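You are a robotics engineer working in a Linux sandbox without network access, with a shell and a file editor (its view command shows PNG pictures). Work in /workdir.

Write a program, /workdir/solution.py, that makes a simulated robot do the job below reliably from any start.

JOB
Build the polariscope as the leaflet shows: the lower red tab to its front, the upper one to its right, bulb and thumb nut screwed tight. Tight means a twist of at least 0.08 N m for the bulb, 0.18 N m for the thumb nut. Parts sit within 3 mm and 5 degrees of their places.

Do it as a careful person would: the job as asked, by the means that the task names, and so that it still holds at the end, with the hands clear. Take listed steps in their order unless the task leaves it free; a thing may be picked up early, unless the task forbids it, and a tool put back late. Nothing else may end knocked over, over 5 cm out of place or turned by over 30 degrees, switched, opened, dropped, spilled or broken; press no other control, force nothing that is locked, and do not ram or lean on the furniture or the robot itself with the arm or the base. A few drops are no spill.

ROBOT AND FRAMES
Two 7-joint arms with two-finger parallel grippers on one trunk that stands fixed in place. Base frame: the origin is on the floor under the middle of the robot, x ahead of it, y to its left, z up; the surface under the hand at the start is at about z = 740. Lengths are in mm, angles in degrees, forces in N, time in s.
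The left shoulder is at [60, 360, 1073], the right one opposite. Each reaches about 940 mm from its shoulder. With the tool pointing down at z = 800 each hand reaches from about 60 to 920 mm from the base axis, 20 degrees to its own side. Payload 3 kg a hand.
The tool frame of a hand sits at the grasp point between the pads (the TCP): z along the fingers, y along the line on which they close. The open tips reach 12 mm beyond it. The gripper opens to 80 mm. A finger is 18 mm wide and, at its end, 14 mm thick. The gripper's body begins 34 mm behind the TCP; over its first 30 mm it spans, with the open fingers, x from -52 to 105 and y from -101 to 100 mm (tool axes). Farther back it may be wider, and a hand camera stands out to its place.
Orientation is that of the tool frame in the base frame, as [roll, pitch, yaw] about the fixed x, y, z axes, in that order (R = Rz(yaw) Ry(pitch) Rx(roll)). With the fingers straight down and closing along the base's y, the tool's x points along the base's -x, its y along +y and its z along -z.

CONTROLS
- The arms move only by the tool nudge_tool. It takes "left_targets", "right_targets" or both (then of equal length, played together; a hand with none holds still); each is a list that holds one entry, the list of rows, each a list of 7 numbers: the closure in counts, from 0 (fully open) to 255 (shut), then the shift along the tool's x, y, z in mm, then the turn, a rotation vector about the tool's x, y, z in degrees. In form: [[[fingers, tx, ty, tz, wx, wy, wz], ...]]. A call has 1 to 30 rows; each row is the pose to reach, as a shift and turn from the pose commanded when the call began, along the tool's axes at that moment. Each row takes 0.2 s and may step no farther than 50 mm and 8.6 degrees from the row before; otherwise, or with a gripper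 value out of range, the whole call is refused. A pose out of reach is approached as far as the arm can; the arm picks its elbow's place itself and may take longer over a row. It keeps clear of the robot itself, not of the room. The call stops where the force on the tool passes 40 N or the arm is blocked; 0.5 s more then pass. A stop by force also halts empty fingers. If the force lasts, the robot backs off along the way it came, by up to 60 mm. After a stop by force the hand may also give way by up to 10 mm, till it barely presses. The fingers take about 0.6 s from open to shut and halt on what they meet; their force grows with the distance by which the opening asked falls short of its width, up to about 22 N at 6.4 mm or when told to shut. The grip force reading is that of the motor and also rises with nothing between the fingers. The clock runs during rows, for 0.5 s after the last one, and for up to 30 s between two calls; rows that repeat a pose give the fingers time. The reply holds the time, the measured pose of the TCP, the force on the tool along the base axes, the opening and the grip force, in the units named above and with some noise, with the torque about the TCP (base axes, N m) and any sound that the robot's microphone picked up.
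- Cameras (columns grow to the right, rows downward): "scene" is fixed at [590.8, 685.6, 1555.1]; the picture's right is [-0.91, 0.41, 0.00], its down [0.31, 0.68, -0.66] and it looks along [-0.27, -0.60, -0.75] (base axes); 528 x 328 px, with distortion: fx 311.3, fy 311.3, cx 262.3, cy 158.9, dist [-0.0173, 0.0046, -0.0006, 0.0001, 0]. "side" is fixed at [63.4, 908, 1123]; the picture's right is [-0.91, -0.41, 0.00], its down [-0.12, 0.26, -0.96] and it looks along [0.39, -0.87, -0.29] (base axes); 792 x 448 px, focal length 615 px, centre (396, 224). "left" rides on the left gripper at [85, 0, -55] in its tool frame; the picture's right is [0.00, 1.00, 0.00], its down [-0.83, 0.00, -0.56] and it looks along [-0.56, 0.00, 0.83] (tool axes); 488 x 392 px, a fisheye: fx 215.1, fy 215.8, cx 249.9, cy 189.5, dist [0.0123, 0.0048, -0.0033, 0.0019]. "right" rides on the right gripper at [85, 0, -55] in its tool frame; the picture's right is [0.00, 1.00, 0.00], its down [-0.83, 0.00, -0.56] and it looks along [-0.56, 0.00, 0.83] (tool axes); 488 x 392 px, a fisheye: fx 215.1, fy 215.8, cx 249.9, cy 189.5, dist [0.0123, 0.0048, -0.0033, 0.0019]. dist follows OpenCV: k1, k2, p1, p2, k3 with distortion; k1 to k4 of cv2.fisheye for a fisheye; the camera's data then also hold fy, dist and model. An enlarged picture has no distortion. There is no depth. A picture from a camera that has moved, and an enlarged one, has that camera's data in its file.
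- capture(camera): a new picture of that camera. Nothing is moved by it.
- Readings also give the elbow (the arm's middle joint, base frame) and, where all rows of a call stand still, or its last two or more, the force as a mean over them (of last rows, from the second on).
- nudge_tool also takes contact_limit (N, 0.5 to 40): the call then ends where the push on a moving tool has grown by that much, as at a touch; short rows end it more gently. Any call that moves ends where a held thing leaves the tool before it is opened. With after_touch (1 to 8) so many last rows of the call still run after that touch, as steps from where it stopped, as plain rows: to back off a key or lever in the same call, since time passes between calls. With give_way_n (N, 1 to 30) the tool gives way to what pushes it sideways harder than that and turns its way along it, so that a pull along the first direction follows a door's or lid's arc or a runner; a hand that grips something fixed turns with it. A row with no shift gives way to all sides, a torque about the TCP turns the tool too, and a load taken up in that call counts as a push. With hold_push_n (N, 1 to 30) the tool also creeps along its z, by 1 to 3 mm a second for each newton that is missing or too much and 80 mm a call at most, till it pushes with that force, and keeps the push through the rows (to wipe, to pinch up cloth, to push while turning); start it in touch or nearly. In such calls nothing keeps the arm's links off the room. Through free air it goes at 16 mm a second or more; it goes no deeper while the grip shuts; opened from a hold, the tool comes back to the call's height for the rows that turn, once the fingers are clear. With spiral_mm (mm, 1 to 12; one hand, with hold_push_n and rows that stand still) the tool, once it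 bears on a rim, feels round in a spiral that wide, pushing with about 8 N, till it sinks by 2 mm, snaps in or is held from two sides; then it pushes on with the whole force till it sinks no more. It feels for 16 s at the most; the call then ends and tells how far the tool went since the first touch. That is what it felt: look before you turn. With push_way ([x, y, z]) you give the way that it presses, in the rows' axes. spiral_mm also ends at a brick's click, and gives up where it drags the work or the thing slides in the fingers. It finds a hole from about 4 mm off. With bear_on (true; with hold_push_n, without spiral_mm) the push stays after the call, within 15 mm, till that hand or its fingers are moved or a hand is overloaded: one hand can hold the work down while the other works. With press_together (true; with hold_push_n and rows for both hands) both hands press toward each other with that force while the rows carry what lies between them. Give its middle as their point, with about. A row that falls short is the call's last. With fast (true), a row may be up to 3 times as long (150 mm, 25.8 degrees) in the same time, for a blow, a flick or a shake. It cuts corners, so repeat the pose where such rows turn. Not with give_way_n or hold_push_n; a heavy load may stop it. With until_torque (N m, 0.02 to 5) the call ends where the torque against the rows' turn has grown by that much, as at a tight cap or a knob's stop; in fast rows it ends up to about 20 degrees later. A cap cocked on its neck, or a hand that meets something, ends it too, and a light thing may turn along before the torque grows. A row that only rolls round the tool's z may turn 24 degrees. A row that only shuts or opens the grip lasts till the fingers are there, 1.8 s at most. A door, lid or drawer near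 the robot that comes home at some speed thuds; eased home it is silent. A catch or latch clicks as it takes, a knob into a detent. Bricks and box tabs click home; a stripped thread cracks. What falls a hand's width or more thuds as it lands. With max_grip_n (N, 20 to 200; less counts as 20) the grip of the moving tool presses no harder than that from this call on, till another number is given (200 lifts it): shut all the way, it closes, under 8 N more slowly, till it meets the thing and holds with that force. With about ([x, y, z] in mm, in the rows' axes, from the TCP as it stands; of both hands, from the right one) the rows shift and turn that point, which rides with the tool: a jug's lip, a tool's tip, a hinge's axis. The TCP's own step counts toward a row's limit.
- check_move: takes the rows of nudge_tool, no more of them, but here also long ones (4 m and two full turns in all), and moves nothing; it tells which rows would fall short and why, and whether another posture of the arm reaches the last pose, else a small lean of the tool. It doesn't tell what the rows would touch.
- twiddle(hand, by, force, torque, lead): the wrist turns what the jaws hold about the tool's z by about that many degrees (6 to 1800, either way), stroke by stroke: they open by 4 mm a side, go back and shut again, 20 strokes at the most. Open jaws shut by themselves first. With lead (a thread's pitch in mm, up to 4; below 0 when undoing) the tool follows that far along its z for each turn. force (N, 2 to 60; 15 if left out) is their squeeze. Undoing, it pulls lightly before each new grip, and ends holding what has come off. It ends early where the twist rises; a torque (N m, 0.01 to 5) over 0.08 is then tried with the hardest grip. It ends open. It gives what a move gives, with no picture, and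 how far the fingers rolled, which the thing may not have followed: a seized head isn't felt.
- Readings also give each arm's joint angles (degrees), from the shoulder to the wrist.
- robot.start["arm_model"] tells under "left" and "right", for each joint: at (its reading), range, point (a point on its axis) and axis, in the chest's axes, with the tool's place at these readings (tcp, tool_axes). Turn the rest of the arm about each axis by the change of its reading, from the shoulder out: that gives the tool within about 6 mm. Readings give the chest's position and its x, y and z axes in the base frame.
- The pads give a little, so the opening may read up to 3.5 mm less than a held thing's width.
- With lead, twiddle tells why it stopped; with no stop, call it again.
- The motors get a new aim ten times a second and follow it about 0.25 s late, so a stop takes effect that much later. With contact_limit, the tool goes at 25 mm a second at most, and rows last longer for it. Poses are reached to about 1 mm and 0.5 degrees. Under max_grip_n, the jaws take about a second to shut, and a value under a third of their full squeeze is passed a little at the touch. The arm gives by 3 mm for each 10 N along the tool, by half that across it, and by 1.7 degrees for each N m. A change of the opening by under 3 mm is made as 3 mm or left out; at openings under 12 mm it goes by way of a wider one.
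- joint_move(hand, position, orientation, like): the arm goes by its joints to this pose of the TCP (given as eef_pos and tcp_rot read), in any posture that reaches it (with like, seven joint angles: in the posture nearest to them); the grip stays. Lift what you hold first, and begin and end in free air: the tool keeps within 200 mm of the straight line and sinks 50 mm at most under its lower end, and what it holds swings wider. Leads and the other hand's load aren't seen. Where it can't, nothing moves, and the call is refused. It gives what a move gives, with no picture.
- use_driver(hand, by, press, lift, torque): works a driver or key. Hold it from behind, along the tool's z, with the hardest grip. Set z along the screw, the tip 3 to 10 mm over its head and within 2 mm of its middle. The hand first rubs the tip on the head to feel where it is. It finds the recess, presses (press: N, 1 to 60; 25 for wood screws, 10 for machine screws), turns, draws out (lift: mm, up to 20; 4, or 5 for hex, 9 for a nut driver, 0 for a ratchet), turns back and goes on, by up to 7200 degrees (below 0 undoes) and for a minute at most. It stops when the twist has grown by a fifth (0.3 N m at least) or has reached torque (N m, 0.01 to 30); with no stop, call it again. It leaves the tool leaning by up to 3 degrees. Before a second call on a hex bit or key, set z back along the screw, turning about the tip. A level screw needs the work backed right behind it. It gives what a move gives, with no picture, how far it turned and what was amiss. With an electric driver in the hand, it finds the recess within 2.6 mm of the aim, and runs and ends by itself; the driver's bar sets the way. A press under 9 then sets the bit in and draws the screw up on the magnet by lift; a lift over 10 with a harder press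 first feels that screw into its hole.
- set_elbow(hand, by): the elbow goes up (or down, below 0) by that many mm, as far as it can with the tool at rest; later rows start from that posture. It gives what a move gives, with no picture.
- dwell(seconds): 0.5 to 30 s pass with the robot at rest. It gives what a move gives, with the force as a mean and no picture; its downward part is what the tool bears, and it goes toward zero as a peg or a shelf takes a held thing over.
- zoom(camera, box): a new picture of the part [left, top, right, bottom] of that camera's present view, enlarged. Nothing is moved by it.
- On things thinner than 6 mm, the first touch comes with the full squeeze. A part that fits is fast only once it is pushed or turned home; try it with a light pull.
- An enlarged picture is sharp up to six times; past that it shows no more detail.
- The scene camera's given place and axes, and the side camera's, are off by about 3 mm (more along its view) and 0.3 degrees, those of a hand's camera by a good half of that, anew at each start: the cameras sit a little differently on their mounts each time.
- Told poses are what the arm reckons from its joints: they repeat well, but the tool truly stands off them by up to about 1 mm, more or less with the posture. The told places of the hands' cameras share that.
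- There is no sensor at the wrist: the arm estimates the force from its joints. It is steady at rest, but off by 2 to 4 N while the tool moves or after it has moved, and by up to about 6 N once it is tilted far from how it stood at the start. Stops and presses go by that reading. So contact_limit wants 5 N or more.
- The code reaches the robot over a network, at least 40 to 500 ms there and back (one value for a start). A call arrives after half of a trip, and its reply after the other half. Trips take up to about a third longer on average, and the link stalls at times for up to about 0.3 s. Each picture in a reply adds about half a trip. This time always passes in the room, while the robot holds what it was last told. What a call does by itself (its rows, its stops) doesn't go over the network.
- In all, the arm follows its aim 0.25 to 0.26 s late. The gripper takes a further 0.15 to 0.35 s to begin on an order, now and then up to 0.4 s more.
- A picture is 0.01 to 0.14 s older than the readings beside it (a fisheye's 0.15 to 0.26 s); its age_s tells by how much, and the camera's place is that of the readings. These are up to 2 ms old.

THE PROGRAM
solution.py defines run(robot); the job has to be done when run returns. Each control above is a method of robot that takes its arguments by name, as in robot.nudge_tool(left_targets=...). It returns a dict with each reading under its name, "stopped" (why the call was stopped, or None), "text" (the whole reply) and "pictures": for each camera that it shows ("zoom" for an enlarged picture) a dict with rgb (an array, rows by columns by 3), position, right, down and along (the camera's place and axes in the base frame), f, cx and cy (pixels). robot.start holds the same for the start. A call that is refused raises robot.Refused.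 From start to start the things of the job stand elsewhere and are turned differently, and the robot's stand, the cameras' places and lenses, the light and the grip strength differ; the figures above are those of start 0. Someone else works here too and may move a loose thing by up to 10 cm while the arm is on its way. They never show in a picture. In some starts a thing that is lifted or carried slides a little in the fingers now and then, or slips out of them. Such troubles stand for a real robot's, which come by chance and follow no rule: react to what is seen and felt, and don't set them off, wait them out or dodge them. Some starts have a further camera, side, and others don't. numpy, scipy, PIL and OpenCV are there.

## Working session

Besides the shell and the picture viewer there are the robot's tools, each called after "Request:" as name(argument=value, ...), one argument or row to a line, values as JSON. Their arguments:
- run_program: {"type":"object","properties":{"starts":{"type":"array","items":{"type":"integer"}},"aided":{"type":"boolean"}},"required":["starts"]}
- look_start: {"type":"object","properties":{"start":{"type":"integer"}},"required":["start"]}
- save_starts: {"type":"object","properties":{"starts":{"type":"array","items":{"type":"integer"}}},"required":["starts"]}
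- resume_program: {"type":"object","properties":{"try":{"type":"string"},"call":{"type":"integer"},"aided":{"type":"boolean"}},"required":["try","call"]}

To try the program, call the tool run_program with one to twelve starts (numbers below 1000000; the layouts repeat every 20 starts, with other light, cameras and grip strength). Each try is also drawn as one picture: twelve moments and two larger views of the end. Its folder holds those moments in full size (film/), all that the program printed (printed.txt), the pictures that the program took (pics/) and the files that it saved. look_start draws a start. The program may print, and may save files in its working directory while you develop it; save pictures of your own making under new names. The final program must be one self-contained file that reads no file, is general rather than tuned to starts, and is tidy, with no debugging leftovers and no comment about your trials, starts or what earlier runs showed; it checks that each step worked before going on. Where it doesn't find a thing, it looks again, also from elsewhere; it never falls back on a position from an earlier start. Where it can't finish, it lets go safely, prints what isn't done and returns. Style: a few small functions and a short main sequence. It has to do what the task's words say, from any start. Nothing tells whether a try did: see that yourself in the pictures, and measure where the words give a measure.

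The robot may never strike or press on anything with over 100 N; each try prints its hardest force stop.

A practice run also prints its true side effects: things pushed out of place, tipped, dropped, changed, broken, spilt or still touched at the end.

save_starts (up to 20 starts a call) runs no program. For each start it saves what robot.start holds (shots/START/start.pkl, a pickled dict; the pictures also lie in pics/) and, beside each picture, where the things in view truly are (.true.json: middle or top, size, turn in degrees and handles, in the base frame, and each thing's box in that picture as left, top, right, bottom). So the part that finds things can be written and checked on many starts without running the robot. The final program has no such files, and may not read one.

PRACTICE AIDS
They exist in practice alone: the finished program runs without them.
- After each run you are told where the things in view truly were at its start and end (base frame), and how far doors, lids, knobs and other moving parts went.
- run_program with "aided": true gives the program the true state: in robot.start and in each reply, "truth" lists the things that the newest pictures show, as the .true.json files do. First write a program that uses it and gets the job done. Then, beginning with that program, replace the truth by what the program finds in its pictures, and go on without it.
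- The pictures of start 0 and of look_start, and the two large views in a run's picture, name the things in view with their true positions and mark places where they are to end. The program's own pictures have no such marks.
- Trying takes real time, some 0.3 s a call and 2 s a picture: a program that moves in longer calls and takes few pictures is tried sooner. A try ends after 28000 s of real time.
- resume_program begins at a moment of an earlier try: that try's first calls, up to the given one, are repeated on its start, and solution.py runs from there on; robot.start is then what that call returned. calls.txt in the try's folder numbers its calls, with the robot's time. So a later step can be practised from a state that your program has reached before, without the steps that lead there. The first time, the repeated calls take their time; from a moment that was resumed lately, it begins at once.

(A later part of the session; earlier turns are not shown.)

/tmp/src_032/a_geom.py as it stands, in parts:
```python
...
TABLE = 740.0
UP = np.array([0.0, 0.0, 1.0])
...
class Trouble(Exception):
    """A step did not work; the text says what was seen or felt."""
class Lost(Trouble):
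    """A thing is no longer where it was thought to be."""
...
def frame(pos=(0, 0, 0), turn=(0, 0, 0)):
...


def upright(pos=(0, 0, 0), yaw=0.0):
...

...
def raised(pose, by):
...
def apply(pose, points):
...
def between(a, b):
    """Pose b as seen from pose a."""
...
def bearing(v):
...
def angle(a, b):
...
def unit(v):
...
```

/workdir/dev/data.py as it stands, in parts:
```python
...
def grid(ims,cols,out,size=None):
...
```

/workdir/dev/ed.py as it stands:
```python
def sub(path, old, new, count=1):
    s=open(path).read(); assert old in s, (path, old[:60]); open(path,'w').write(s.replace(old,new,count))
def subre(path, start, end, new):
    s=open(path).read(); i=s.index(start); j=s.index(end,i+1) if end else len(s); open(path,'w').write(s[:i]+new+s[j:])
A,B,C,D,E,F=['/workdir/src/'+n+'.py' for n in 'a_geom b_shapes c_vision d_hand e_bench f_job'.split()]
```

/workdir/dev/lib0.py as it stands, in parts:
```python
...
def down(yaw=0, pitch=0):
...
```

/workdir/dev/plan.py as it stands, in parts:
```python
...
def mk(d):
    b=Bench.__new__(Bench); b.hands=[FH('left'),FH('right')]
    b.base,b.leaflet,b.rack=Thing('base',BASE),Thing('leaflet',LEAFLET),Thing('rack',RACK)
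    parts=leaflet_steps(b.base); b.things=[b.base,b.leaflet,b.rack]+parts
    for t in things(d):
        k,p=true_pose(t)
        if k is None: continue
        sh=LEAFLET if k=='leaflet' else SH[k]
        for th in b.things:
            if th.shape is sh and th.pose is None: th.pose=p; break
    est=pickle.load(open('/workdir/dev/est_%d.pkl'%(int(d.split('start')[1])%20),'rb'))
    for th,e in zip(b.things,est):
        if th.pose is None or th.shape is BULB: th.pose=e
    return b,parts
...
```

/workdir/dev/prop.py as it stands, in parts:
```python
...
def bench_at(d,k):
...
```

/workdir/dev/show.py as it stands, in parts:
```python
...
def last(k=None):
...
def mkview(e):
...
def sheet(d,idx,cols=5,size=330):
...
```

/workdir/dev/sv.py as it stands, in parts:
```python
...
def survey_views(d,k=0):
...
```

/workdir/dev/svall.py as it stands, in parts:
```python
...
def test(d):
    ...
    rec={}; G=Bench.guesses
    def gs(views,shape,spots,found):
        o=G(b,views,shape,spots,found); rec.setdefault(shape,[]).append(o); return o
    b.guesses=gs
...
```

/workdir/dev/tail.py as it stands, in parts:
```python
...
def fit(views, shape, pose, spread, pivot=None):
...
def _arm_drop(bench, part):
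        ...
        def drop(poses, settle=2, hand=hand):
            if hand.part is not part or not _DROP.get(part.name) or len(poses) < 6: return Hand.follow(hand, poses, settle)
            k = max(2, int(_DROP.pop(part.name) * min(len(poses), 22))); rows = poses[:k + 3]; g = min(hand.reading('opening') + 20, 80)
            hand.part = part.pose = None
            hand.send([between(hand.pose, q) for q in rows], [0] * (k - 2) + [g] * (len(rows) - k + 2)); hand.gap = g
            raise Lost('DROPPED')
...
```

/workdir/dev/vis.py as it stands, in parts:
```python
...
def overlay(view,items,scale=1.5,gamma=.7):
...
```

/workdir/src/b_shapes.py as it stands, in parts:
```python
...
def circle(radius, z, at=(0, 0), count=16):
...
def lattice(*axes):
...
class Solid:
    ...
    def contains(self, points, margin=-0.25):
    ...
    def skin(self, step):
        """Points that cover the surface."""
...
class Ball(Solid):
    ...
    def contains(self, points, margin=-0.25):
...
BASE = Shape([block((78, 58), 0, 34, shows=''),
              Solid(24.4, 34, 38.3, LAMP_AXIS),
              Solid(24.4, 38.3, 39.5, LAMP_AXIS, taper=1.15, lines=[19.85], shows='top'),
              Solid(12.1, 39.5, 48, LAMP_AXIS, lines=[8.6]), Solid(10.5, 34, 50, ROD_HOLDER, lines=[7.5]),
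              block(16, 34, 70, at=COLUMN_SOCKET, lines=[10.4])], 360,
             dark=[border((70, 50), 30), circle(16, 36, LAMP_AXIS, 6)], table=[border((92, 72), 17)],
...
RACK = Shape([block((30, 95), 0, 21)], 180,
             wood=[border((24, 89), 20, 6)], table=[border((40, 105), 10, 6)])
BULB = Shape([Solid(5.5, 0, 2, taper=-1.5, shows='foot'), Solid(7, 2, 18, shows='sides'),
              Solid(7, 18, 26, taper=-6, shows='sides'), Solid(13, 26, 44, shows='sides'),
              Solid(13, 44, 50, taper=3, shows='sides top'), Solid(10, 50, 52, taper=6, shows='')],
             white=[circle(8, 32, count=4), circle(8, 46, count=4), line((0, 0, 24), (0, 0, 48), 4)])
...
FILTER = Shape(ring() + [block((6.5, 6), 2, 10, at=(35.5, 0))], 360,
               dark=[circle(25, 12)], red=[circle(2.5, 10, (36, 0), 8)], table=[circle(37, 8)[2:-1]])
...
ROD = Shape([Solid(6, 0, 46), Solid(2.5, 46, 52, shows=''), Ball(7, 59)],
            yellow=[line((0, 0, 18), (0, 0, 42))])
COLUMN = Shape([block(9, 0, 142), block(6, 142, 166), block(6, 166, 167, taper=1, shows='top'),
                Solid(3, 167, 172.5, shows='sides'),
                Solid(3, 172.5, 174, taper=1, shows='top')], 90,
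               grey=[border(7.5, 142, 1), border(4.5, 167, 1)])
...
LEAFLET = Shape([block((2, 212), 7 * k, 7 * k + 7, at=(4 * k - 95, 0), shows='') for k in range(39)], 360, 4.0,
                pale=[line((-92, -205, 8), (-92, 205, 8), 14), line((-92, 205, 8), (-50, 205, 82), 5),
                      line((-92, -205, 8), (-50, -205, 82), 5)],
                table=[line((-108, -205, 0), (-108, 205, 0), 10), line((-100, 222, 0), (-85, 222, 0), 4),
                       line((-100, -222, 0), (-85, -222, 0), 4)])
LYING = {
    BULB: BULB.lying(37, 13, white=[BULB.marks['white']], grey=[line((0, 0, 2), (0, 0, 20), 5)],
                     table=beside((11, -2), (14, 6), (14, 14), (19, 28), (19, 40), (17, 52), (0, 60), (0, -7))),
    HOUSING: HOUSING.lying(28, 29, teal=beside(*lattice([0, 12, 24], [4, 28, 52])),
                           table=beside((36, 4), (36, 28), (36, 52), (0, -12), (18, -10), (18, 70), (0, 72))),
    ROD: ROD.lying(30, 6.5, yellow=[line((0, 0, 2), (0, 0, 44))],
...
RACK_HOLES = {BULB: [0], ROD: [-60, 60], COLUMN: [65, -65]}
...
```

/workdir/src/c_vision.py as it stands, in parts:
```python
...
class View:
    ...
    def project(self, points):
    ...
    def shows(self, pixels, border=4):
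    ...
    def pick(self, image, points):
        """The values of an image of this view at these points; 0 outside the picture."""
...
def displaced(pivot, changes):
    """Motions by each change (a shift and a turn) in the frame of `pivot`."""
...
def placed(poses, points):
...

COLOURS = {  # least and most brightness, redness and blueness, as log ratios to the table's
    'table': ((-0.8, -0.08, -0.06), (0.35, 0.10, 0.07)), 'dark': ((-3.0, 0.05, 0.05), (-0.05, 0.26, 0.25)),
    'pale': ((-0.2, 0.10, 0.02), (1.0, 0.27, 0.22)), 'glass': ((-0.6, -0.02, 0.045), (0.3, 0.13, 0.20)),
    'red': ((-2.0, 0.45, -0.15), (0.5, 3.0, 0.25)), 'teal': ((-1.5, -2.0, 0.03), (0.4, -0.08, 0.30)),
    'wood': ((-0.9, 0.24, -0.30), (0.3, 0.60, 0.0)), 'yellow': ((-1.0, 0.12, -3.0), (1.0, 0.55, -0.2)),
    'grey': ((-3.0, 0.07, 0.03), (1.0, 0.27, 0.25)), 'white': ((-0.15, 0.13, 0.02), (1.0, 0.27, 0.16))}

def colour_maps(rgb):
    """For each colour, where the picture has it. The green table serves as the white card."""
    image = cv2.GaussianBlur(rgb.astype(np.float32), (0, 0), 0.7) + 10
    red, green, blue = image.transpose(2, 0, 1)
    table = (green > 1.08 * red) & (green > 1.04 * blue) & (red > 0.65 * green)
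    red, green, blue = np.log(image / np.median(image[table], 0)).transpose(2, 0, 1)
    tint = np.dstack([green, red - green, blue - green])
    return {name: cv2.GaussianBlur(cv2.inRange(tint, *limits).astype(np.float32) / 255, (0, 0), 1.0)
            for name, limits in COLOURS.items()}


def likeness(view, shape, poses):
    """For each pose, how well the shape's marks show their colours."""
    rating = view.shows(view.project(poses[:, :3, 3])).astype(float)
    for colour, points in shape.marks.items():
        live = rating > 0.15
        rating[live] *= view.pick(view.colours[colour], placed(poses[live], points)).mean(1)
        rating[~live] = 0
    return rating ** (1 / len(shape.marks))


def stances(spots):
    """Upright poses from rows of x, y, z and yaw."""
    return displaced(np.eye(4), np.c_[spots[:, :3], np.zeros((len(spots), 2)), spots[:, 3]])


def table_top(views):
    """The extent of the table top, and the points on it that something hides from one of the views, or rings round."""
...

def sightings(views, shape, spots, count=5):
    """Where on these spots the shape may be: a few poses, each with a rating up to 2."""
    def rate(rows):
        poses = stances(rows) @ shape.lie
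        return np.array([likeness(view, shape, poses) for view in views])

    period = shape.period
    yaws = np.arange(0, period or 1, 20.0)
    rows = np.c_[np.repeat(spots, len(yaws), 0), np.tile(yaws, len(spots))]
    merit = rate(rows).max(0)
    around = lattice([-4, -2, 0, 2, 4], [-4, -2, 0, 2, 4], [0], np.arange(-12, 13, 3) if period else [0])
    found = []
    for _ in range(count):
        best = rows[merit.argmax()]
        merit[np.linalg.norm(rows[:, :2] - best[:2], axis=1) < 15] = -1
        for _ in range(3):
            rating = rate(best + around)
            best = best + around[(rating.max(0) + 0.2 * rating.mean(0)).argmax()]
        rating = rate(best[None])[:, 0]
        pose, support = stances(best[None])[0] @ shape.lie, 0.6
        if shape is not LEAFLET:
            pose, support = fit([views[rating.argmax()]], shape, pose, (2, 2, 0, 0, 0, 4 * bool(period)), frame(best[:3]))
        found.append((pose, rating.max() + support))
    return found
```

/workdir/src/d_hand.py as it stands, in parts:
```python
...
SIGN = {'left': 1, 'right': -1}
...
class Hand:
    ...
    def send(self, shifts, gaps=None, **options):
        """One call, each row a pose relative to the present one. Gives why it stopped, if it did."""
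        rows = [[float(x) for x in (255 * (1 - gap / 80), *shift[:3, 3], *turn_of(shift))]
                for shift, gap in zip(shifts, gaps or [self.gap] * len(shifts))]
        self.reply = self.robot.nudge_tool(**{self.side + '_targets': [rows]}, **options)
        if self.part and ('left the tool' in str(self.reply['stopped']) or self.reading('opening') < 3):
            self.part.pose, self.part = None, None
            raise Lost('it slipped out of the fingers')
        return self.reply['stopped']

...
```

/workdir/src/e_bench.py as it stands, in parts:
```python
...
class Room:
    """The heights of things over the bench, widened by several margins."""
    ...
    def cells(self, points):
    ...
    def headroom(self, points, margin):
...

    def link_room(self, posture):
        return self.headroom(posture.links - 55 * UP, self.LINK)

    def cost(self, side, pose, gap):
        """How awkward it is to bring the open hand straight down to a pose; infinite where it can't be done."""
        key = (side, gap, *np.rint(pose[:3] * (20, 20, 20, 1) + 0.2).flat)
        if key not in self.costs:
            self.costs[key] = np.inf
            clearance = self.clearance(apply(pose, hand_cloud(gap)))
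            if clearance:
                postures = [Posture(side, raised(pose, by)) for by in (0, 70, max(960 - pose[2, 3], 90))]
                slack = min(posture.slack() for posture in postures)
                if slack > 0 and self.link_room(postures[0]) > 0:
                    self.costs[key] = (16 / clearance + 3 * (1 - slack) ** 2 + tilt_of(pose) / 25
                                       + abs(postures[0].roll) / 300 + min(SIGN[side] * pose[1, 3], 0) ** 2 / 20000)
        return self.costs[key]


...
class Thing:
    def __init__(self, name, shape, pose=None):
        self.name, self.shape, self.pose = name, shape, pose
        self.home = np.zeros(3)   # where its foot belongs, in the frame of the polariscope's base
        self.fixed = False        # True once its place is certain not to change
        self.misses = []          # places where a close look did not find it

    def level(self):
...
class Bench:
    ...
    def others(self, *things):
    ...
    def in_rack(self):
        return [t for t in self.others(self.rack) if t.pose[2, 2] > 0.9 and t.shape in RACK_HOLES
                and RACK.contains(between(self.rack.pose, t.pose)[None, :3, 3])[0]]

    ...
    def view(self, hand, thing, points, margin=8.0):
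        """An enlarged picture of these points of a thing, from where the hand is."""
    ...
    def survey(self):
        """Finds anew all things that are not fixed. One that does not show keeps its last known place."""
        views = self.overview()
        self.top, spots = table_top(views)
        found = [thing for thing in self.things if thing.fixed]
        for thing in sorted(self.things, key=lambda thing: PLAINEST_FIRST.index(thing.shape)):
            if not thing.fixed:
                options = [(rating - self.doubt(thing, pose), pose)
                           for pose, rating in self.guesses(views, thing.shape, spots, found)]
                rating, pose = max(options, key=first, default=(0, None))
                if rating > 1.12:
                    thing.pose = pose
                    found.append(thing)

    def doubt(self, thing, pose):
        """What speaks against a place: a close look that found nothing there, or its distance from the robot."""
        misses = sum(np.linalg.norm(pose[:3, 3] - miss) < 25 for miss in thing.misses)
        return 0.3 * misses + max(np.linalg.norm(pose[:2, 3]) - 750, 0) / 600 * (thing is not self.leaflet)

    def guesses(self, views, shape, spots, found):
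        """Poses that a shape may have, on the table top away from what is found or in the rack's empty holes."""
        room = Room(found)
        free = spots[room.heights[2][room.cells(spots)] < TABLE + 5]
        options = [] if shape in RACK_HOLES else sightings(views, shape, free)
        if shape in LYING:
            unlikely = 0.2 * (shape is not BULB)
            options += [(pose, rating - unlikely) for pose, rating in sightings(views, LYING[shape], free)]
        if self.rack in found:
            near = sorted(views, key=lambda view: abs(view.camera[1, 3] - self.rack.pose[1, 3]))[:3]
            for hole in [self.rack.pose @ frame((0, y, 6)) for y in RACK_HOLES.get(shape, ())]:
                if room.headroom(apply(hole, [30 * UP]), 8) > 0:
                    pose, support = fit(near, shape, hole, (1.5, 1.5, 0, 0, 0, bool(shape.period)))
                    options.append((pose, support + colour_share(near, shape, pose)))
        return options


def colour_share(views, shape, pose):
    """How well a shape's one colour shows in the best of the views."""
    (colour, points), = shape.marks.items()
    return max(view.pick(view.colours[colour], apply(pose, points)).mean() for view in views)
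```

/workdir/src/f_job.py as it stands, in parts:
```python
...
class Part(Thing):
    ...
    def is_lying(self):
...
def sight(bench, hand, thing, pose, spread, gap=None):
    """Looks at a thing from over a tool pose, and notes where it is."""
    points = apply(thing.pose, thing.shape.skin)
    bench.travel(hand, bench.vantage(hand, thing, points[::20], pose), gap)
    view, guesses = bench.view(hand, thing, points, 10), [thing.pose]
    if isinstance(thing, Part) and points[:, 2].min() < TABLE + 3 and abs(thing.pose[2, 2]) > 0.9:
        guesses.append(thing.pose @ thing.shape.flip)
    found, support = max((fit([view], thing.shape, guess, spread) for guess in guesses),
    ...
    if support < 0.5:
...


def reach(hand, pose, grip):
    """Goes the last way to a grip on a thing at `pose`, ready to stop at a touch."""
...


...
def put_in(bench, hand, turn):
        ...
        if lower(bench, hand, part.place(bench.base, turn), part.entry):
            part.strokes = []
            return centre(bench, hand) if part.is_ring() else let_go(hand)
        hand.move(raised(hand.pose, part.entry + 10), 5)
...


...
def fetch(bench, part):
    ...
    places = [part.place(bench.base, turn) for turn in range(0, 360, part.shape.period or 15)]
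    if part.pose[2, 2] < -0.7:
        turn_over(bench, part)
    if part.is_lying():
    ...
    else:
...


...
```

View /workdir/pics/sheet.png

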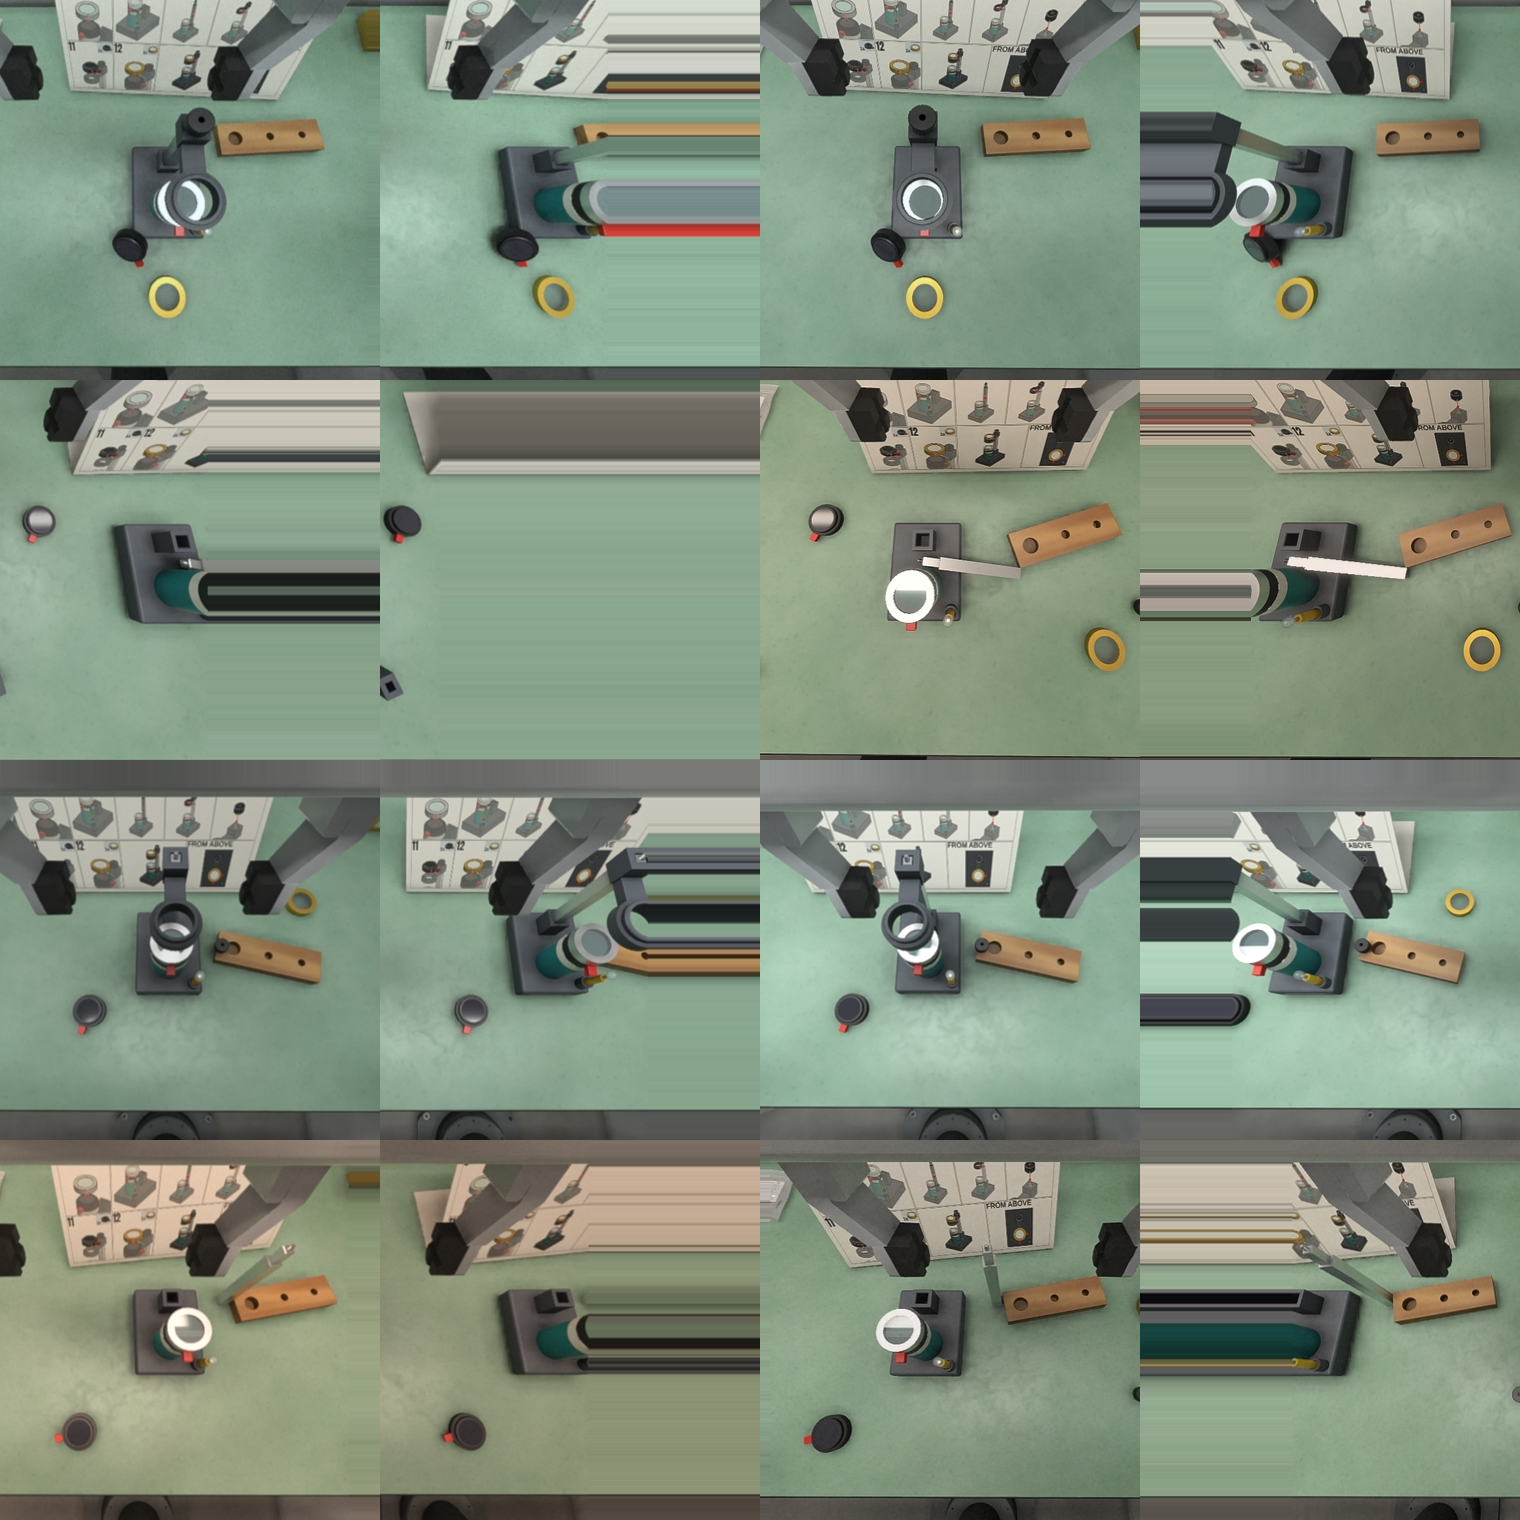

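```bash
cd /workdir && cat > /tmp/e2.py <<'EOF'
import sys; sys.path.insert(0,'/workdir/dev')
from ed import *
subre(C,"def colour_maps(rgb):","def stances(",'''def colour_maps(rgb):
    """For each colour, where the picture has it. The green table serves as the white card."""
    image = cv2.GaussianBlur(rgb.astype(np.float32), (0, 0), 0.7) + 10
    red, green, blue = image.transpose(2, 0, 1)
    table = (green > 1.08 * red) & (green > 1.04 * blue) & (red > 0.65 * green)
    red, green, blue = np.log(image / np.median(image[table], 0)).transpose(2, 0, 1)
    tint = np.dstack([green, red - green, blue - green])
    maps = {name: cv2.GaussianBlur(cv2.inRange(tint, *limits).astype(np.float32) / 255, (0, 0), 1.0)
            for name, limits in COLOURS.items()}
    return {**maps, 'ground': np.minimum(maps['table'] + maps['wood'] + maps['dark'] / 2, 1)}


def likeness(view, shape, poses, ground):
    """For each pose, how well the shape's marks show their colours, with `ground` in place of the table's."""
    rating = view.shows(view.project(poses[:, :3, 3])).astype(float)
    for colour, points in shape.marks.items():
        live, image = rating > 0.15, view.colours[ground if colour == 'table' else colour]
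        rating[live] *= view.pick(image, placed(poses[live], points)).mean(1)
        rating[~live] = 0
    return rating ** (1 / len(shape.marks))


''')
subre(C,"def sightings(",None,'''def sightings(views, shape, spots, room=None):
    """Where over these spots the shape may be: a few poses, each with a rating up to 2.
    It is sought on the table or, given a room, leaning or lying on the things in that."""
    def poses_of(rows):
        return room.resting(shape, rows) if room else stances(rows) @ shape.lie

    def rate(rows):
        poses = poses_of(rows)
        ratings = np.sort([likeness(view, shape, poses, 'ground' if room else 'table') for view in views], 0)
        return ratings[-2:].mean(0) if room else 0.9 * ratings[-1] + 0.1 * ratings[-2]

    yaws = np.arange(0, shape.period or 1, 20.0)
    rows = np.c_[np.repeat(spots, len(yaws), 0), np.tile(yaws, len(spots))]
    around = lattice([-4, -2, 0, 2, 4], [-4, -2, 0, 2, 4], [0], np.arange(-12, 13, 3) if shape.period else [0])
    merit, found = rate(rows), []
    for _ in range(5):
        best = rows[merit.argmax()]
        merit[np.linalg.norm(rows[:, :2] - best[:2], axis=1) < 15] = -1
        for _ in range(3):
            best = best + around[rate(best + around).argmax()]
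        pose, support = poses_of(best[None]), 0.6
        near = sorted(views, key=lambda view: -likeness(view, shape, pose, 'ground' if room else 'table')[0])
        spread = (3, 3, 2, 4, 4, 4) if room else (2, 2, 0, 0, 0, 4 * bool(shape.period))
        if shape is not LEAFLET:
            pose[0], support = fit(near[:2 if room else 1], shape, pose[0], spread, frame(best[:3]))
        found.append((pose[0], rate(best[None])[0] + support))
    return found
''')
sub(E,'''    def link_room(self''','''    def resting(self, shape, rows):
        """The poses in which a shape would rest on what is under it, from rows of x, y, z and yaw."""
        body = apply(shape.lie, shape.skin)
        sole = body[body[:, 2] < 5]
        points = placed(stances(rows), sole[::len(sole) // 40 + 1])
        under = np.maximum(self.heights[2][self.cells(points.reshape(-1, 3))], TABLE).reshape(len(rows), -1)
        leans = np.vstack([np.zeros(3)] + [circle(degrees, 0) for degrees in (7, 14, 21, 29, 38)])
        slopes = np.tan(np.radians(np.linalg.norm(leans, axis=1)))[:, None] * unit(np.cross(UP, leans))
        arms = points - rows[:, None, :3]
        heights = np.array([(under - arms @ slope).max(1) for slope in slopes])
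        leaning = displaced(np.eye(4), np.c_[rows[:, :2], heights.min(0), leans[heights.argmin(0)]])
        return leaning @ stances(rows * (0, 0, 0, 1)) @ shape.lie

    def link_room(self''')
EOF
python3 /tmp/e2.py; cat > /tmp/t1.py <<'EOF'
import sys; sys.path.insert(0,'/workdir/dev')
from prop import *
ims=[]
for a in sys.argv[1:]:
    s,k=a.split(':'); d=last(s); b,V,p,tr=bench_at(d,int(k))
    top,spots=table_top(V); room=Room(b.others(p,b.leaflet))
    sh=LYING.get(p.shape,p.shape); t0=time.time()
    near=spots[(room.heights[60 if sh is not p.shape else 22][room.cells(spots)]>TABLE)]
    o=sightings(V,sh,near,room)
    if p.shape is COLUMN: o+=sightings(V,COLUMN,spots[Room(b.others(p)).heights[2][room.cells(spots)]<TABLE+5])
    print(a,p.name,len(near),'%.1fs'%(time.time()-t0),[(apply(q,p.shape.skin.mean(0)).round().tolist(),round(angle(q[:3,2],UP)),round(float(r),2)) for q,r in o])
    q=max(o,key=lambda x:x[1])[0]
    for v in (V[0],V[2],V[3]):
        c=v.project(apply(q,p.shape.skin.mean(0))[None])[0]; im=overlay(v,[(p.shape,q)],2)[::-1,::-1].copy(); ims.append(cv2.getRectSubPix(im,(360,360),tuple(map(float,c*2)))[::-1,::-1])
grid(ims,3,'pics/sheet.png')
EOF
python3 /tmp/t1.py 42:4 42:5 43:5 43:6 46:4 46:5 47:3 47:4
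```

```text
42:4 upper filter 1505 1.8s [([427.0, 33.0, 771.0], 41, 1.49), ([428.0, 33.0, 772.0], 41, 1.41), ([429.0, 27.0, 778.0], 38, 1.14), ([427.0, 33.0, 770.0], 41, 1.42), ([491.0, -23.0, 933.0], 29, 0.96)]
42:5 upper filter 1421 1.6s [([427.0, 34.0, 766.0], 42, 1.29), ([472.0, 19.0, 782.0], 14, 0.71), ([429.0, 32.0, 770.0], 42, 1.06), ([505.0, -69.0, 915.0], 32, 0.85), ([497.0, -41.0, 938.0], 4, 0.97)]
43:5 column 1736 2.4s [([525.0, -228.0, 812.0], 122, 1.38), ([521.0, -236.0, 768.0], 109, 1.46), ([525.0, -206.0, 783.0], 67, 1.57), ([506.0, -85.0, 781.0], 93, 1.04), ([539.0, -89.0, 783.0], 86, 1.07), ([719.0, -375.0, 827.0], 0, 1.26), ([719.0, -365.0, 827.0], 0, 1.27), ([715.0, -52.0, 827.0], 0, 1.39), ([724.0, -378.0, 827.0], 0, 1.28), ([729.0, -262.0, 827.0], 0, 1.21)]
43:6 column 1928 2.6s [([521.0, -236.0, 768.0], 110, 1.44), ([520.0, -244.0, 767.0], 100, 1.3), ([527.0, -209.0, 788.0], 79, 1.47), ([503.0, -84.0, 781.0], 90, 1.08), ([537.0, -84.0, 780.0], 91, 1.06), ([702.0, -345.0, 827.0], 0, 1.25), ([703.0, -340.0, 827.0], 0, 1.33), ([703.0, -305.0, 827.0], 0, 1.31), ([710.0, -236.0, 827.0], 0, 1.35), ([715.0, -354.0, 827.0], 0, 1.35)]
46:4 thumb nut 1602 0.4s [([629.0, -79.0, 770.0], 1, 1.78), ([518.0, 168.0, 767.0], 6, 1.13), ([549.0, 59.0, 783.0], 4, 1.18), ([520.0, 140.0, 766.0], 5, 1.24), ([511.0, 136.0, 767.0], 6, 1.26)]
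46:5 thumb nut 1480 0.4s [([629.0, -79.0, 769.0], 1, 1.73), ([677.0, 73.0, 784.0], 1, 1.1), ([678.0, -36.0, 784.0], 3, 1.1), ([553.0, 70.0, 784.0], 1, 1.14), ([664.0, 1.0, 783.0], 11, 1.22)]
47:3 column 2304 3.0s [([595.0, 70.0, 784.0], 98, 1.23), ([627.0, 70.0, 784.0], 88, 1.25), ([594.0, 70.0, 784.0], 90, 1.26), ([551.0, 68.0, 782.0], 89, 0.92), ([651.0, 70.0, 784.0], 89, 0.99), ([355.0, -233.0, 827.0], 0, 1.11), ([343.0, -206.0, 827.0], 0, 1.13), ([343.0, -208.0, 827.0], 0, 1.13), ([343.0, -51.0, 827.0], 0, 1.15), ([342.0, -48.0, 827.0], 0, 1.12)]
47:4 column 2812 3.3s [([611.0, 66.0, 782.0], 76, 1.12), ([625.0, 59.0, 785.0], 83, 1.19), ([590.0, 63.0, 784.0], 89, 1.08), ([558.0, 60.0, 783.0], 88, 0.96), ([659.0, 38.0, 813.0], 124, 1.1), ([342.0, -174.0, 827.0], 0, 1.04), ([342.0, -168.0, 827.0], 0, 1.04), ([343.0, -150.0, 827.0], 0, 1.04), ([343.0, -131.0, 827.0], 0, 1.05), ([344.0, -114.0, 827.0], 0, 1.1)]
```

```bash
cd /workdir && python3 /tmp/t1.py 42:4 42:5 43:5 >/dev/null
```

```text
(no output)
```

View /workdir/pics/sheet.png

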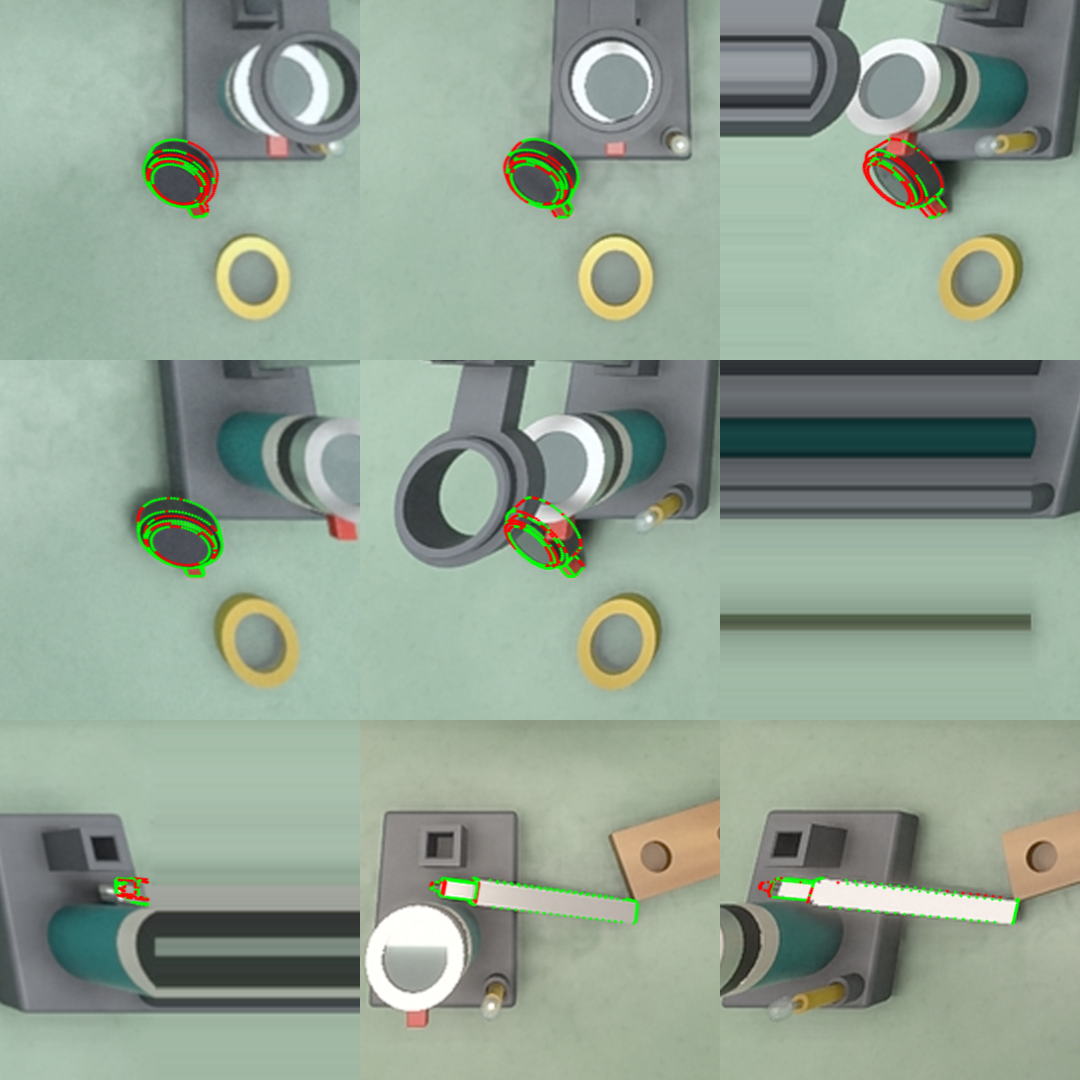

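```bash
cd /workdir && cat > /tmp/e3.py <<'EOF'
import sys; sys.path.insert(0,'/workdir/dev')
from ed import *
subre(C,"def sightings(",None,'''def sightings(views, shape, spots, room=None):
    """Where over these spots the shape may be: a few poses, each with a rating up to 2.
    It is sought on the table or, given a room, leaning or lying on the things in that."""
    def rate(rows):
        poses = room.resting(shape, rows) if room else stances(rows) @ shape.lie
        each = np.array([likeness(view, shape, poses, 'ground' if room else 'table') for view in views])
        second, best = np.sort(each, 0)[-2:]
        return best - (0.5 if room else 0.1) * (best - second), poses, each

    yaws = np.arange(0, shape.period or 1, 20.0)
    rows = np.c_[np.repeat(spots, len(yaws), 0), np.tile(yaws, len(spots))]
    around = lattice([-4, -2, 0, 2, 4], [-4, -2, 0, 2, 4], [0], np.arange(-12, 13, 3) if shape.period else [0])
    merit, found = rate(rows)[0], []
    for _ in range(5):
        best = rows[merit.argmax()]
        merit[np.linalg.norm(rows[:, :2] - best[:2], axis=1) < 15] = -1
        for _ in range(3):
            best = best + around[rate(best + around)[0].argmax()]
        (rating,), (pose,), each = rate(best[None])
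        clearest, support = [views[i] for i in np.argsort(-each[:, 0])], 0.6
        if room:
            pose, support = fit_freely(clearest[:3], shape, raised(pose, -3))
        elif shape is not LEAFLET:
            pose, support = fit(clearest[:1], shape, pose, (2, 2, 0, 0, 0, 4 * bool(shape.period)), frame(best[:3]))
        found.append((pose, rating + support))
    return found
''')
sub(C,'''COLOURS = {''','''def fit_freely(views, shape, pose):
    """The same for a shape that may lean any way."""
    for scale in (1, 0.6, 0.3):
        pose, support = fit(views, shape, pose, np.full(6, 4 * scale), frame(apply(pose, shape.skin.mean(0))))
    return pose, support


COLOURS = {''')
EOF
python3 /tmp/e3.py; python3 /tmp/t1.py 42:4 42:5 42:6 43:5 43:6 43:7 46:4 | cut -c1-250; cat > /tmp/t2.py <<'EOF'
import sys; sys.path.insert(0,'/workdir/dev')
from prop import *
ims=[]
for s,shape,n0,P in (('42',FILTER,322,None),('43',COLUMN,307,None)):
    d=last(s); b,V,p,tr=bench_at(d,4 if s=='42' else 5)
    top,spots=table_top(V); room=Room(b.others(p,b.leaflet)); sh=LYING.get(p.shape,p.shape)
    near=spots[(room.heights[60 if sh is not p.shape else 22][room.cells(spots)]>TABLE)]
    q=max(sightings(V,sh,near,room),key=lambda x:x[1])[0]
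    seen=set()
    for e in log(d):
        if e['kind']=='fit' and e['n']>=n0 and e['shape']==('FILTER' if s=='42' else 'COLUMN') and e['n'] not in seen:
            seen.add(e['n']); v=mkview(e)
            if not v.shows(v.project(apply(q,shape.skin.mean(0))[None]))[0]: continue
            r,sup=fit_freely([v],shape,q); print(s,e['n'],apply(r,shape.skin.mean(0)).round(1),round(angle(r[:3,2],UP),1),round(sup,2))
            ims.append(overlay(v,[(shape,r)],1))
grid(ims[:8],4,'pics/sheet.png',380)
EOF
python3 /tmp/t2.py
```

```text
42:4 upper filter 1505 5.8s [([427.0, 33.0, 764.0], 41, 1.56), ([427.0, 33.0, 764.0], 41, 1.49), ([427.0, 33.0, 769.0], 38, 1.2), ([427.0, 33.0, 764.0], 41, 1.49), ([485.0, 10.0, 924.0], 37, 0.71)]
42:5 upper filter 1421 4.4s [([427.0, 34.0, 765.0], 42, 1.3), ([471.0, 18.0, 781.0], 11, 0.72), ([427.0, 29.0, 762.0], 29, 1.05), ([508.0, -82.0, 906.0], 38, 0.79), ([496.0, -37.0, 934.0], 3, 0.99)]
42:6 upper filter 1463 5.6s [([426.0, 34.0, 765.0], 42, 1.44), ([426.0, 34.0, 765.0], 42, 1.4), ([426.0, 34.0, 764.0], 41, 1.24), ([425.0, 31.0, 762.0], 39, 1.09), ([495.0, -80.0, 924.0], 31, 0.66)]
43:5 column 1736 4.8s [([524.0, -231.0, 807.0], 136, 1.47), ([521.0, -240.0, 770.0], 97, 1.39), ([525.0, -205.0, 776.0], 70, 1.7), ([510.0, -86.0, 775.0], 87, 1.07), ([542.0, -88.0, 775.0], 95, 1.02), ([720.0, -379.0, 827.0], 0, 1.35), ([719.0, -365.
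43:6 column 1928 4.7s [([521.0, -236.0, 766.0], 110, 1.42), ([521.0, -235.0, 761.0], 106, 1.37), ([525.0, -207.0, 781.0], 75, 1.63), ([512.0, -85.0, 773.0], 94, 1.15), ([537.0, -84.0, 780.0], 89, 1.04), ([704.0, -354.0, 827.0], 0, 1.39), ([706.0, -34
43:7 column 1752 4.6s [([521.0, -221.0, 784.0], 124, 1.32), ([526.0, -82.0, 769.0], 110, 1.26), ([500.0, -81.0, 788.0], 91, 1.21), ([522.0, -235.0, 763.0], 108, 1.36), ([525.0, -208.0, 778.0], 110, 1.29), ([290.0, 205.0, 827.0], 0, 1.07), ([291.0, 22
46:4 thumb nut 1602 1.5s [([629.0, -78.0, 768.0], 1, 1.78), ([520.0, 159.0, 754.0], 1, 1.13), ([549.0, 65.0, 778.0], 4, 1.15), ([515.0, 149.0, 759.0], 5, 1.18), ([497.0, 147.0, 762.0], 3, 1.2)]
42 324 [426.9  33.5 765.7] 41.9 0.78
42 336 [426.7  33.5 765.6] 41.8 0.75
42 349 [427.   33.5 765.7] 41.9 0.77
42 362 [427.   33.1 765.7] 41.8 0.79
42 374 [426.8  33.4 765.6] 41.8 0.78
42 387 [426.9  33.2 765.7] 41.9 0.76
42 399 [427.   33.4 765.4] 41.9 0.79
43 308 [ 524.2 -204.4  780.4] 67.0 0.96
43 320 [ 524.7 -204.1  780. ] 66.7 0.93
43 332 [ 524.7 -203.9  778. ] 70.4 0.95
43 344 [ 524.6 -204.1  778. ] 70.3 0.94
43 357 [ 524.7 -204.   778.3] 70.2 0.93
43 369 [ 524.7 -204.4  778.2] 70.5 0.96
```

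```bash
cd /workdir && cat > /tmp/e4.py <<'EOF'
import sys; sys.path.insert(0,'/workdir/dev')
from ed import *
sub(D,"self.part.pose, self.part = None, None\n","self.part.pose, self.part.fell, self.part = None, self.pose @ self.hold, None\n")
sub(E,'''        self.misses = []          # places where a close look did not find it
''','''        self.misses = []          # poses at which a close look did not find it
        self.fell = None          # the pose from which it slipped out of the fingers

    def is_astray(self):
        return bool(self.misses) or self.fell is not None
''')
sub(E,'''                options = [(rating - self.doubt(thing, pose), pose)
                           for pose, rating in self.guesses(views, thing.shape, spots, found)]
                rating, pose = max(options, key=first, default=(0, None))
''','''                options = self.guesses(views, thing, spots, found)
                if isinstance(thing, Part) and thing.is_astray():
                    options += self.odd_guesses(views, thing, spots, found)
                rating, pose = max([(rating - self.doubt(thing, pose), pose) for pose, rating in options],
                                   key=first, default=(0, None))
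''')
sub(E,'''        misses = sum(np.linalg.norm(pose[:3, 3] - miss) < 25 for miss in thing.misses)
''','''        misses = sum(np.linalg.norm((pose - miss)[:3, 3]) < 25 and angle(pose[:3, 2], miss[:3, 2]) < 15
                     for miss in thing.misses)
''')
subre(E,"    def guesses(","def colour_share",'''    def guesses(self, views, thing, spots, found):
        """Poses that a thing may have, on the table top away from what is found or in the rack's empty holes."""
        shape, room = thing.shape, Room(found)
        free = spots[room.heights[2][room.cells(spots)] < TABLE + 5]
        options = [] if shape in RACK_HOLES else sightings(views, shape, free)
        if shape in LYING:
            unlikely = 0.2 * (shape is not BULB)
            options += [(pose, rating - unlikely) for pose, rating in sightings(views, LYING[shape], free)]
        if self.rack in found:
            holes = [self.rack.pose @ frame((0, y, 6)) for y in RACK_HOLES.get(shape, ())]
            options += [standing(views, shape, hole, 1.5) for hole in holes if room.headroom(apply(hole, [30 * UP]), 8) > 0]
        return options

    def odd_guesses(self, views, part, spots, found):
        """Poses that a part may have after a fall: resting on other things, or standing where it came down."""
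        room = Room(thing for thing in found if thing is not self.leaflet)
        near = spots[room.heights[Room.LINK if part.shape is COLUMN else 22][room.cells(spots)] > TABLE]
        ways = [part.shape] * (part.shape not in RACK_HOLES) + [LYING.get(part.shape)]
        options = [option for way in ways if way for option in sightings(views, way, near, room)]
        if part.shape in (ROD, COLUMN) and part.fell is not None:
            options += [standing(views, part.shape, upright((*part.fell[:2, 3], TABLE), bearing(part.fell[:3, 0])), 25)]
        return [(pose, rating - 0.15) for pose, rating in options]


''')
subre(E,"def colour_share",None,'''def standing(views, shape, pose, spread):
    """The best match for a shape that stands near a pose, and its rating."""
    near = sorted(views, key=lambda view: abs(view.camera[1, 3] - pose[1, 3]))[:3]
    pose, support = fit(near, shape, pose, (spread, spread, 0, 0, 0, 0.5 * spread * bool(shape.period)))
    (colour, points), = shape.marks.items()
    return pose, support + max(view.pick(view.colours[colour], apply(pose, points)).mean() for view in near)
''')
sub(E,"+ abs(postures[0].roll) / 300 + min(SIGN[side] * pose[1, 3], 0) ** 2 / 20000)",
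      "+ abs(postures[0].roll) / 300 + min(SIGN[side] * pose[1, 3], 0) ** 2 / 20000\n                                       + 12 * abs(pose[2, 1]))")
sub(E,'''        return [t for t in self.others(self.rack) if t.pose[2, 2] > 0.9 and t.shape in RACK_HOLES
                and RACK.contains(between(self.rack.pose, t.pose)[None, :3, 3])[0]]''',
'''        return [t for t in self.others(self.rack)
                if t.pose[2, 2] > 0.9 and RACK.contains(between(self.rack.pose, t.pose)[None, :3, 3] - 3 * UP)[0]]''')
subre(F,"    view, guesses = bench.view(hand, thing, points, 10), [thing.pose]","def reach(",'''    view, was = bench.view(hand, thing, points, 10), thing.pose
    fits = [(*fit([view], thing.shape, was, spread), 0)]
    if isinstance(thing, Part) and thing.is_astray():
        over = was @ thing.shape.flip
        fits += [(*fit([view], thing.shape, over, spread), 0.03 * (was[2, 2] - over[2, 2]))]
        fits += [(*fit_freely([view], thing.shape, guess), 0.12 - 0.03 * guess[2, 2]) for guess in (was, over)]
    found, support, _ = max(fits, key=lambda option: option[1] - option[2])
    if support < 0.5:
        thing.misses.append(was)
        raise Lost(f'the {thing.name} is not where it was')
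    thing.pose = found
    if found[:3, 2] @ was[:3, 2] < 0:
        raise Trouble('it lies the other way round')


''')
sub(F,"            part.strokes = []\n","            part.strokes, part.misses, part.fell = [], [], None\n")
sub(F,"    if part.pose[2, 2] < -0.7:\n","    if part.pose[2, 2] < 0 and not part.is_lying():\n")
sub('/workdir/dev/tail.py',"hand.part = part.pose = None\n","hand.part = part.pose = None; part.fell = rows[min(k + 1, len(rows) - 1)] @ hand.hold\n")
sub('/workdir/dev/svall.py',"def gs(views,shape,spots,found):\n        o=G(b,views,shape,spots,found); rec.setdefault(shape,[]).append(o); return o","def gs(views,thing,spots,found):\n        o=G(b,views,thing,spots,found); rec.setdefault(thing.shape,[]).append(o); return o")
EOF
python3 /tmp/e4.py; cat > /tmp/t3.py <<'EOF'
import sys; sys.path.insert(0,'/workdir/dev')
from prop import *
for a in sys.argv[1:]:
    s,k=a.split(':'); d=last(s); b,V,p,tr=bench_at(d,int(k)); L=log(d)
    n=[e['n'] for e in L if e['kind']=='trouble' and 'DROPPED' in e['text']][-1]
    r=[e for e in L if e['kind']=='call' and e['n']==n][0]; side='left' if 'left_targets' in r['args'] else 'right'
    p.fell=upright(r['reply'][side+'_eef_pos'],r['reply'][side+'_tcp_rot'][2]); p.pose=None
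    t0=time.time(); b.survey(); q=p.pose
    print(a,p.name,'%.0fs'%(time.time()-t0),p.fell[:3,3],None if q is None else (apply(q,p.shape.skin.mean(0)).round().tolist(),round(angle(q[:3,2],UP))))
    if p.shape is COLUMN: print('   ',[(q[:3,3].round().tolist(),round(float(r),2)) for q,r in [standing(V,COLUMN,upright((*p.fell[:2,3],740),bearing(p.fell[:3,0])),25)]])
EOF
python3 /tmp/t3.py 42:4 42:5 43:5 43:6 46:4 46:5 47:3 47:4 47:5
```

```text
Traceback (most recent call last):
  File "/tmp/t3.py", line 8, in <module>
    t0=time.time(); b.survey(); q=p.pose
                    ~~~~~~~~^^
  File "src/e_bench.py", line 185, in survey
    if isinstance(thing, Part) and thing.is_astray():
                         ^^^^
NameError: name 'Part' is not defined
```

```bash
cd /workdir && python3 - <<'EOF'
import sys; sys.path.insert(0,'/workdir/dev')
from ed import *
sub(E,'''        return bool(self.misses) or self.fell is not None
''','''        """Whether it is a part that may have come to lie any way."""
        return self.shape not in (BASE, LEAFLET, RACK) and (bool(self.misses) or self.fell is not None)
''')
sub(E,"if isinstance(thing, Part) and thing.is_astray():","if thing.is_astray():")
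sub(F,"if isinstance(thing, Part) and thing.is_astray():","if thing.is_astray():")
EOF
python3 /tmp/t3.py 42:4 42:5 43:5 43:6 46:4 46:5 47:3 47:4 47:5
```

```text
42:4 upper filter 9s [618.2 103.1 904.2] ([427.0, 33.0, 764.0], 41)
42:5 upper filter 7s [618.2 103.1 904.2] ([427.0, 34.0, 765.0], 42)
43:5 column 11s [ 615.2 -159.1  957.1] ([525.0, -205.0, 776.0], 70)
    [([547.0, -179.0, 740.0], 1.38)]
43:6 column 11s [ 615.2 -159.1  957.1] ([525.0, -207.0, 781.0], 75)
    [([650.0, -169.0, 740.0], 1.29)]
46:4 thumb nut 5s [660.1 -17.4 990.7] ([629.0, -78.0, 768.0], 1)
46:5 thumb nut 4s [660.1 -17.4 990.7] ([629.0, -78.0, 768.0], 1)
47:3 column 11s [725.9  18.3 955.5] ([694.0, -274.0, 833.0], 0)
    [([791.0, 27.0, 740.0], 1.35)]
47:4 column 12s [725.9  18.3 955.5] ([676.0, -147.0, 833.0], 0)
    [([689.0, 71.0, 740.0], 1.3)]
47:5 column 10s [725.9  18.3 955.5] None
    [([794.0, 37.0, 740.0], 1.33)]
```

```bash
cd /workdir && cat > /tmp/t4.py <<'EOF'
import sys; sys.path.insert(0,'/workdir/dev')
from prop import *
d=last('47')
for k in (3,4,5):
    V=survey_views(d,k)
    for off in ((0,0),(10,25),(-20,30),(30,-30)):
        t0=time.time(); q,r=standing(V,COLUMN,upright((687+off[0],-98+off[1],740),-75),25); print(k,off,q[:2,3].round(),round(float(r),2),'%.1fs'%(time.time()-t0),end=' | ')
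    print()
for d in sorted(glob.glob('runs/02[458]*')+glob.glob('runs/03[13]*')):
    L=log(d)
    for i,e in enumerate(L):
        if e['kind']=='call' and 'left the tool' in str(e['reply']['stopped']):
            side='left' if 'left_targets' in e['args'] else 'right'
            nm=[x for x in L[:i] if x['kind']=='enter' and x['name']=='install'][-1]['what'][0]
            S=[x for x in L[i:] if x['kind']=='survey']; pk=[x for x in L[:i] if x['kind']=='call' and side+'_eef_pos' in x['reply']][-1]['reply'][side+'_eef_pos']
            print(d[5:],nm,'from',pk,'stop',e['reply'][side+'_eef_pos'],'found',S and S[0]['poses'][nm] is not None and S[0]['poses'][nm][:3,3].round())
EOF
python3 /tmp/t4.py
```

```text
3 (0, 0) [687. -99.] 1.65 0.3s | 3 (10, 25) [687. -99.] 1.65 0.2s | 3 (-20, 30) [687. -99.] 1.65 0.2s | 3 (30, -30) [687. -99.] 1.65 0.2s | 
4 (0, 0) [686. -99.] 1.46 0.2s | 4 (10, 25) [686. -99.] 1.47 0.2s | 4 (-20, 30) [686. -99.] 1.47 0.2s | 4 (30, -30) [686. -99.] 1.47 0.3s | 
5 (0, 0) [ 687. -100.] 1.57 0.2s | 5 (10, 25) [ 687. -100.] 1.57 0.2s | 5 (-20, 30) [ 687. -100.] 1.58 0.2s | 5 (30, -30) [ 687. -100.] 1.57 0.2s | 
024_start4 magnifier from [678.2, -474.3, 777.6] stop [663.1, -370.1, 997.3] found [ 651. -414.  740.]
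024_start9 thumb nut from [433.0, -438.6, 780.0] stop [464.4, -351.1, 988.4] found [ 453. -382.  740.]
025_start4 lamp housing from [476.2, -45.6, 808.4] stop [515.0, -46.1, 895.1] found [399.  53. 740.]
031_start22 magnifier from [351.7, -27.3, 779.0] stop [352.0, -26.6, 875.8] found [351. -27. 740.]
031_start22 magnifier from [351.1, -25.2, 779.1] stop [380.3, -30.3, 958.7] found [356. -27. 740.]
031_start26 magnifier from [734.9, -252.0, 754.0] stop [734.9, -251.9, 779.1] found [ 733. -253.  740.]
033_start46 stage from [550.5, 306.0, 778.9] stop [576.0, 222.7, 849.2] found [561. 263. 740.]
```

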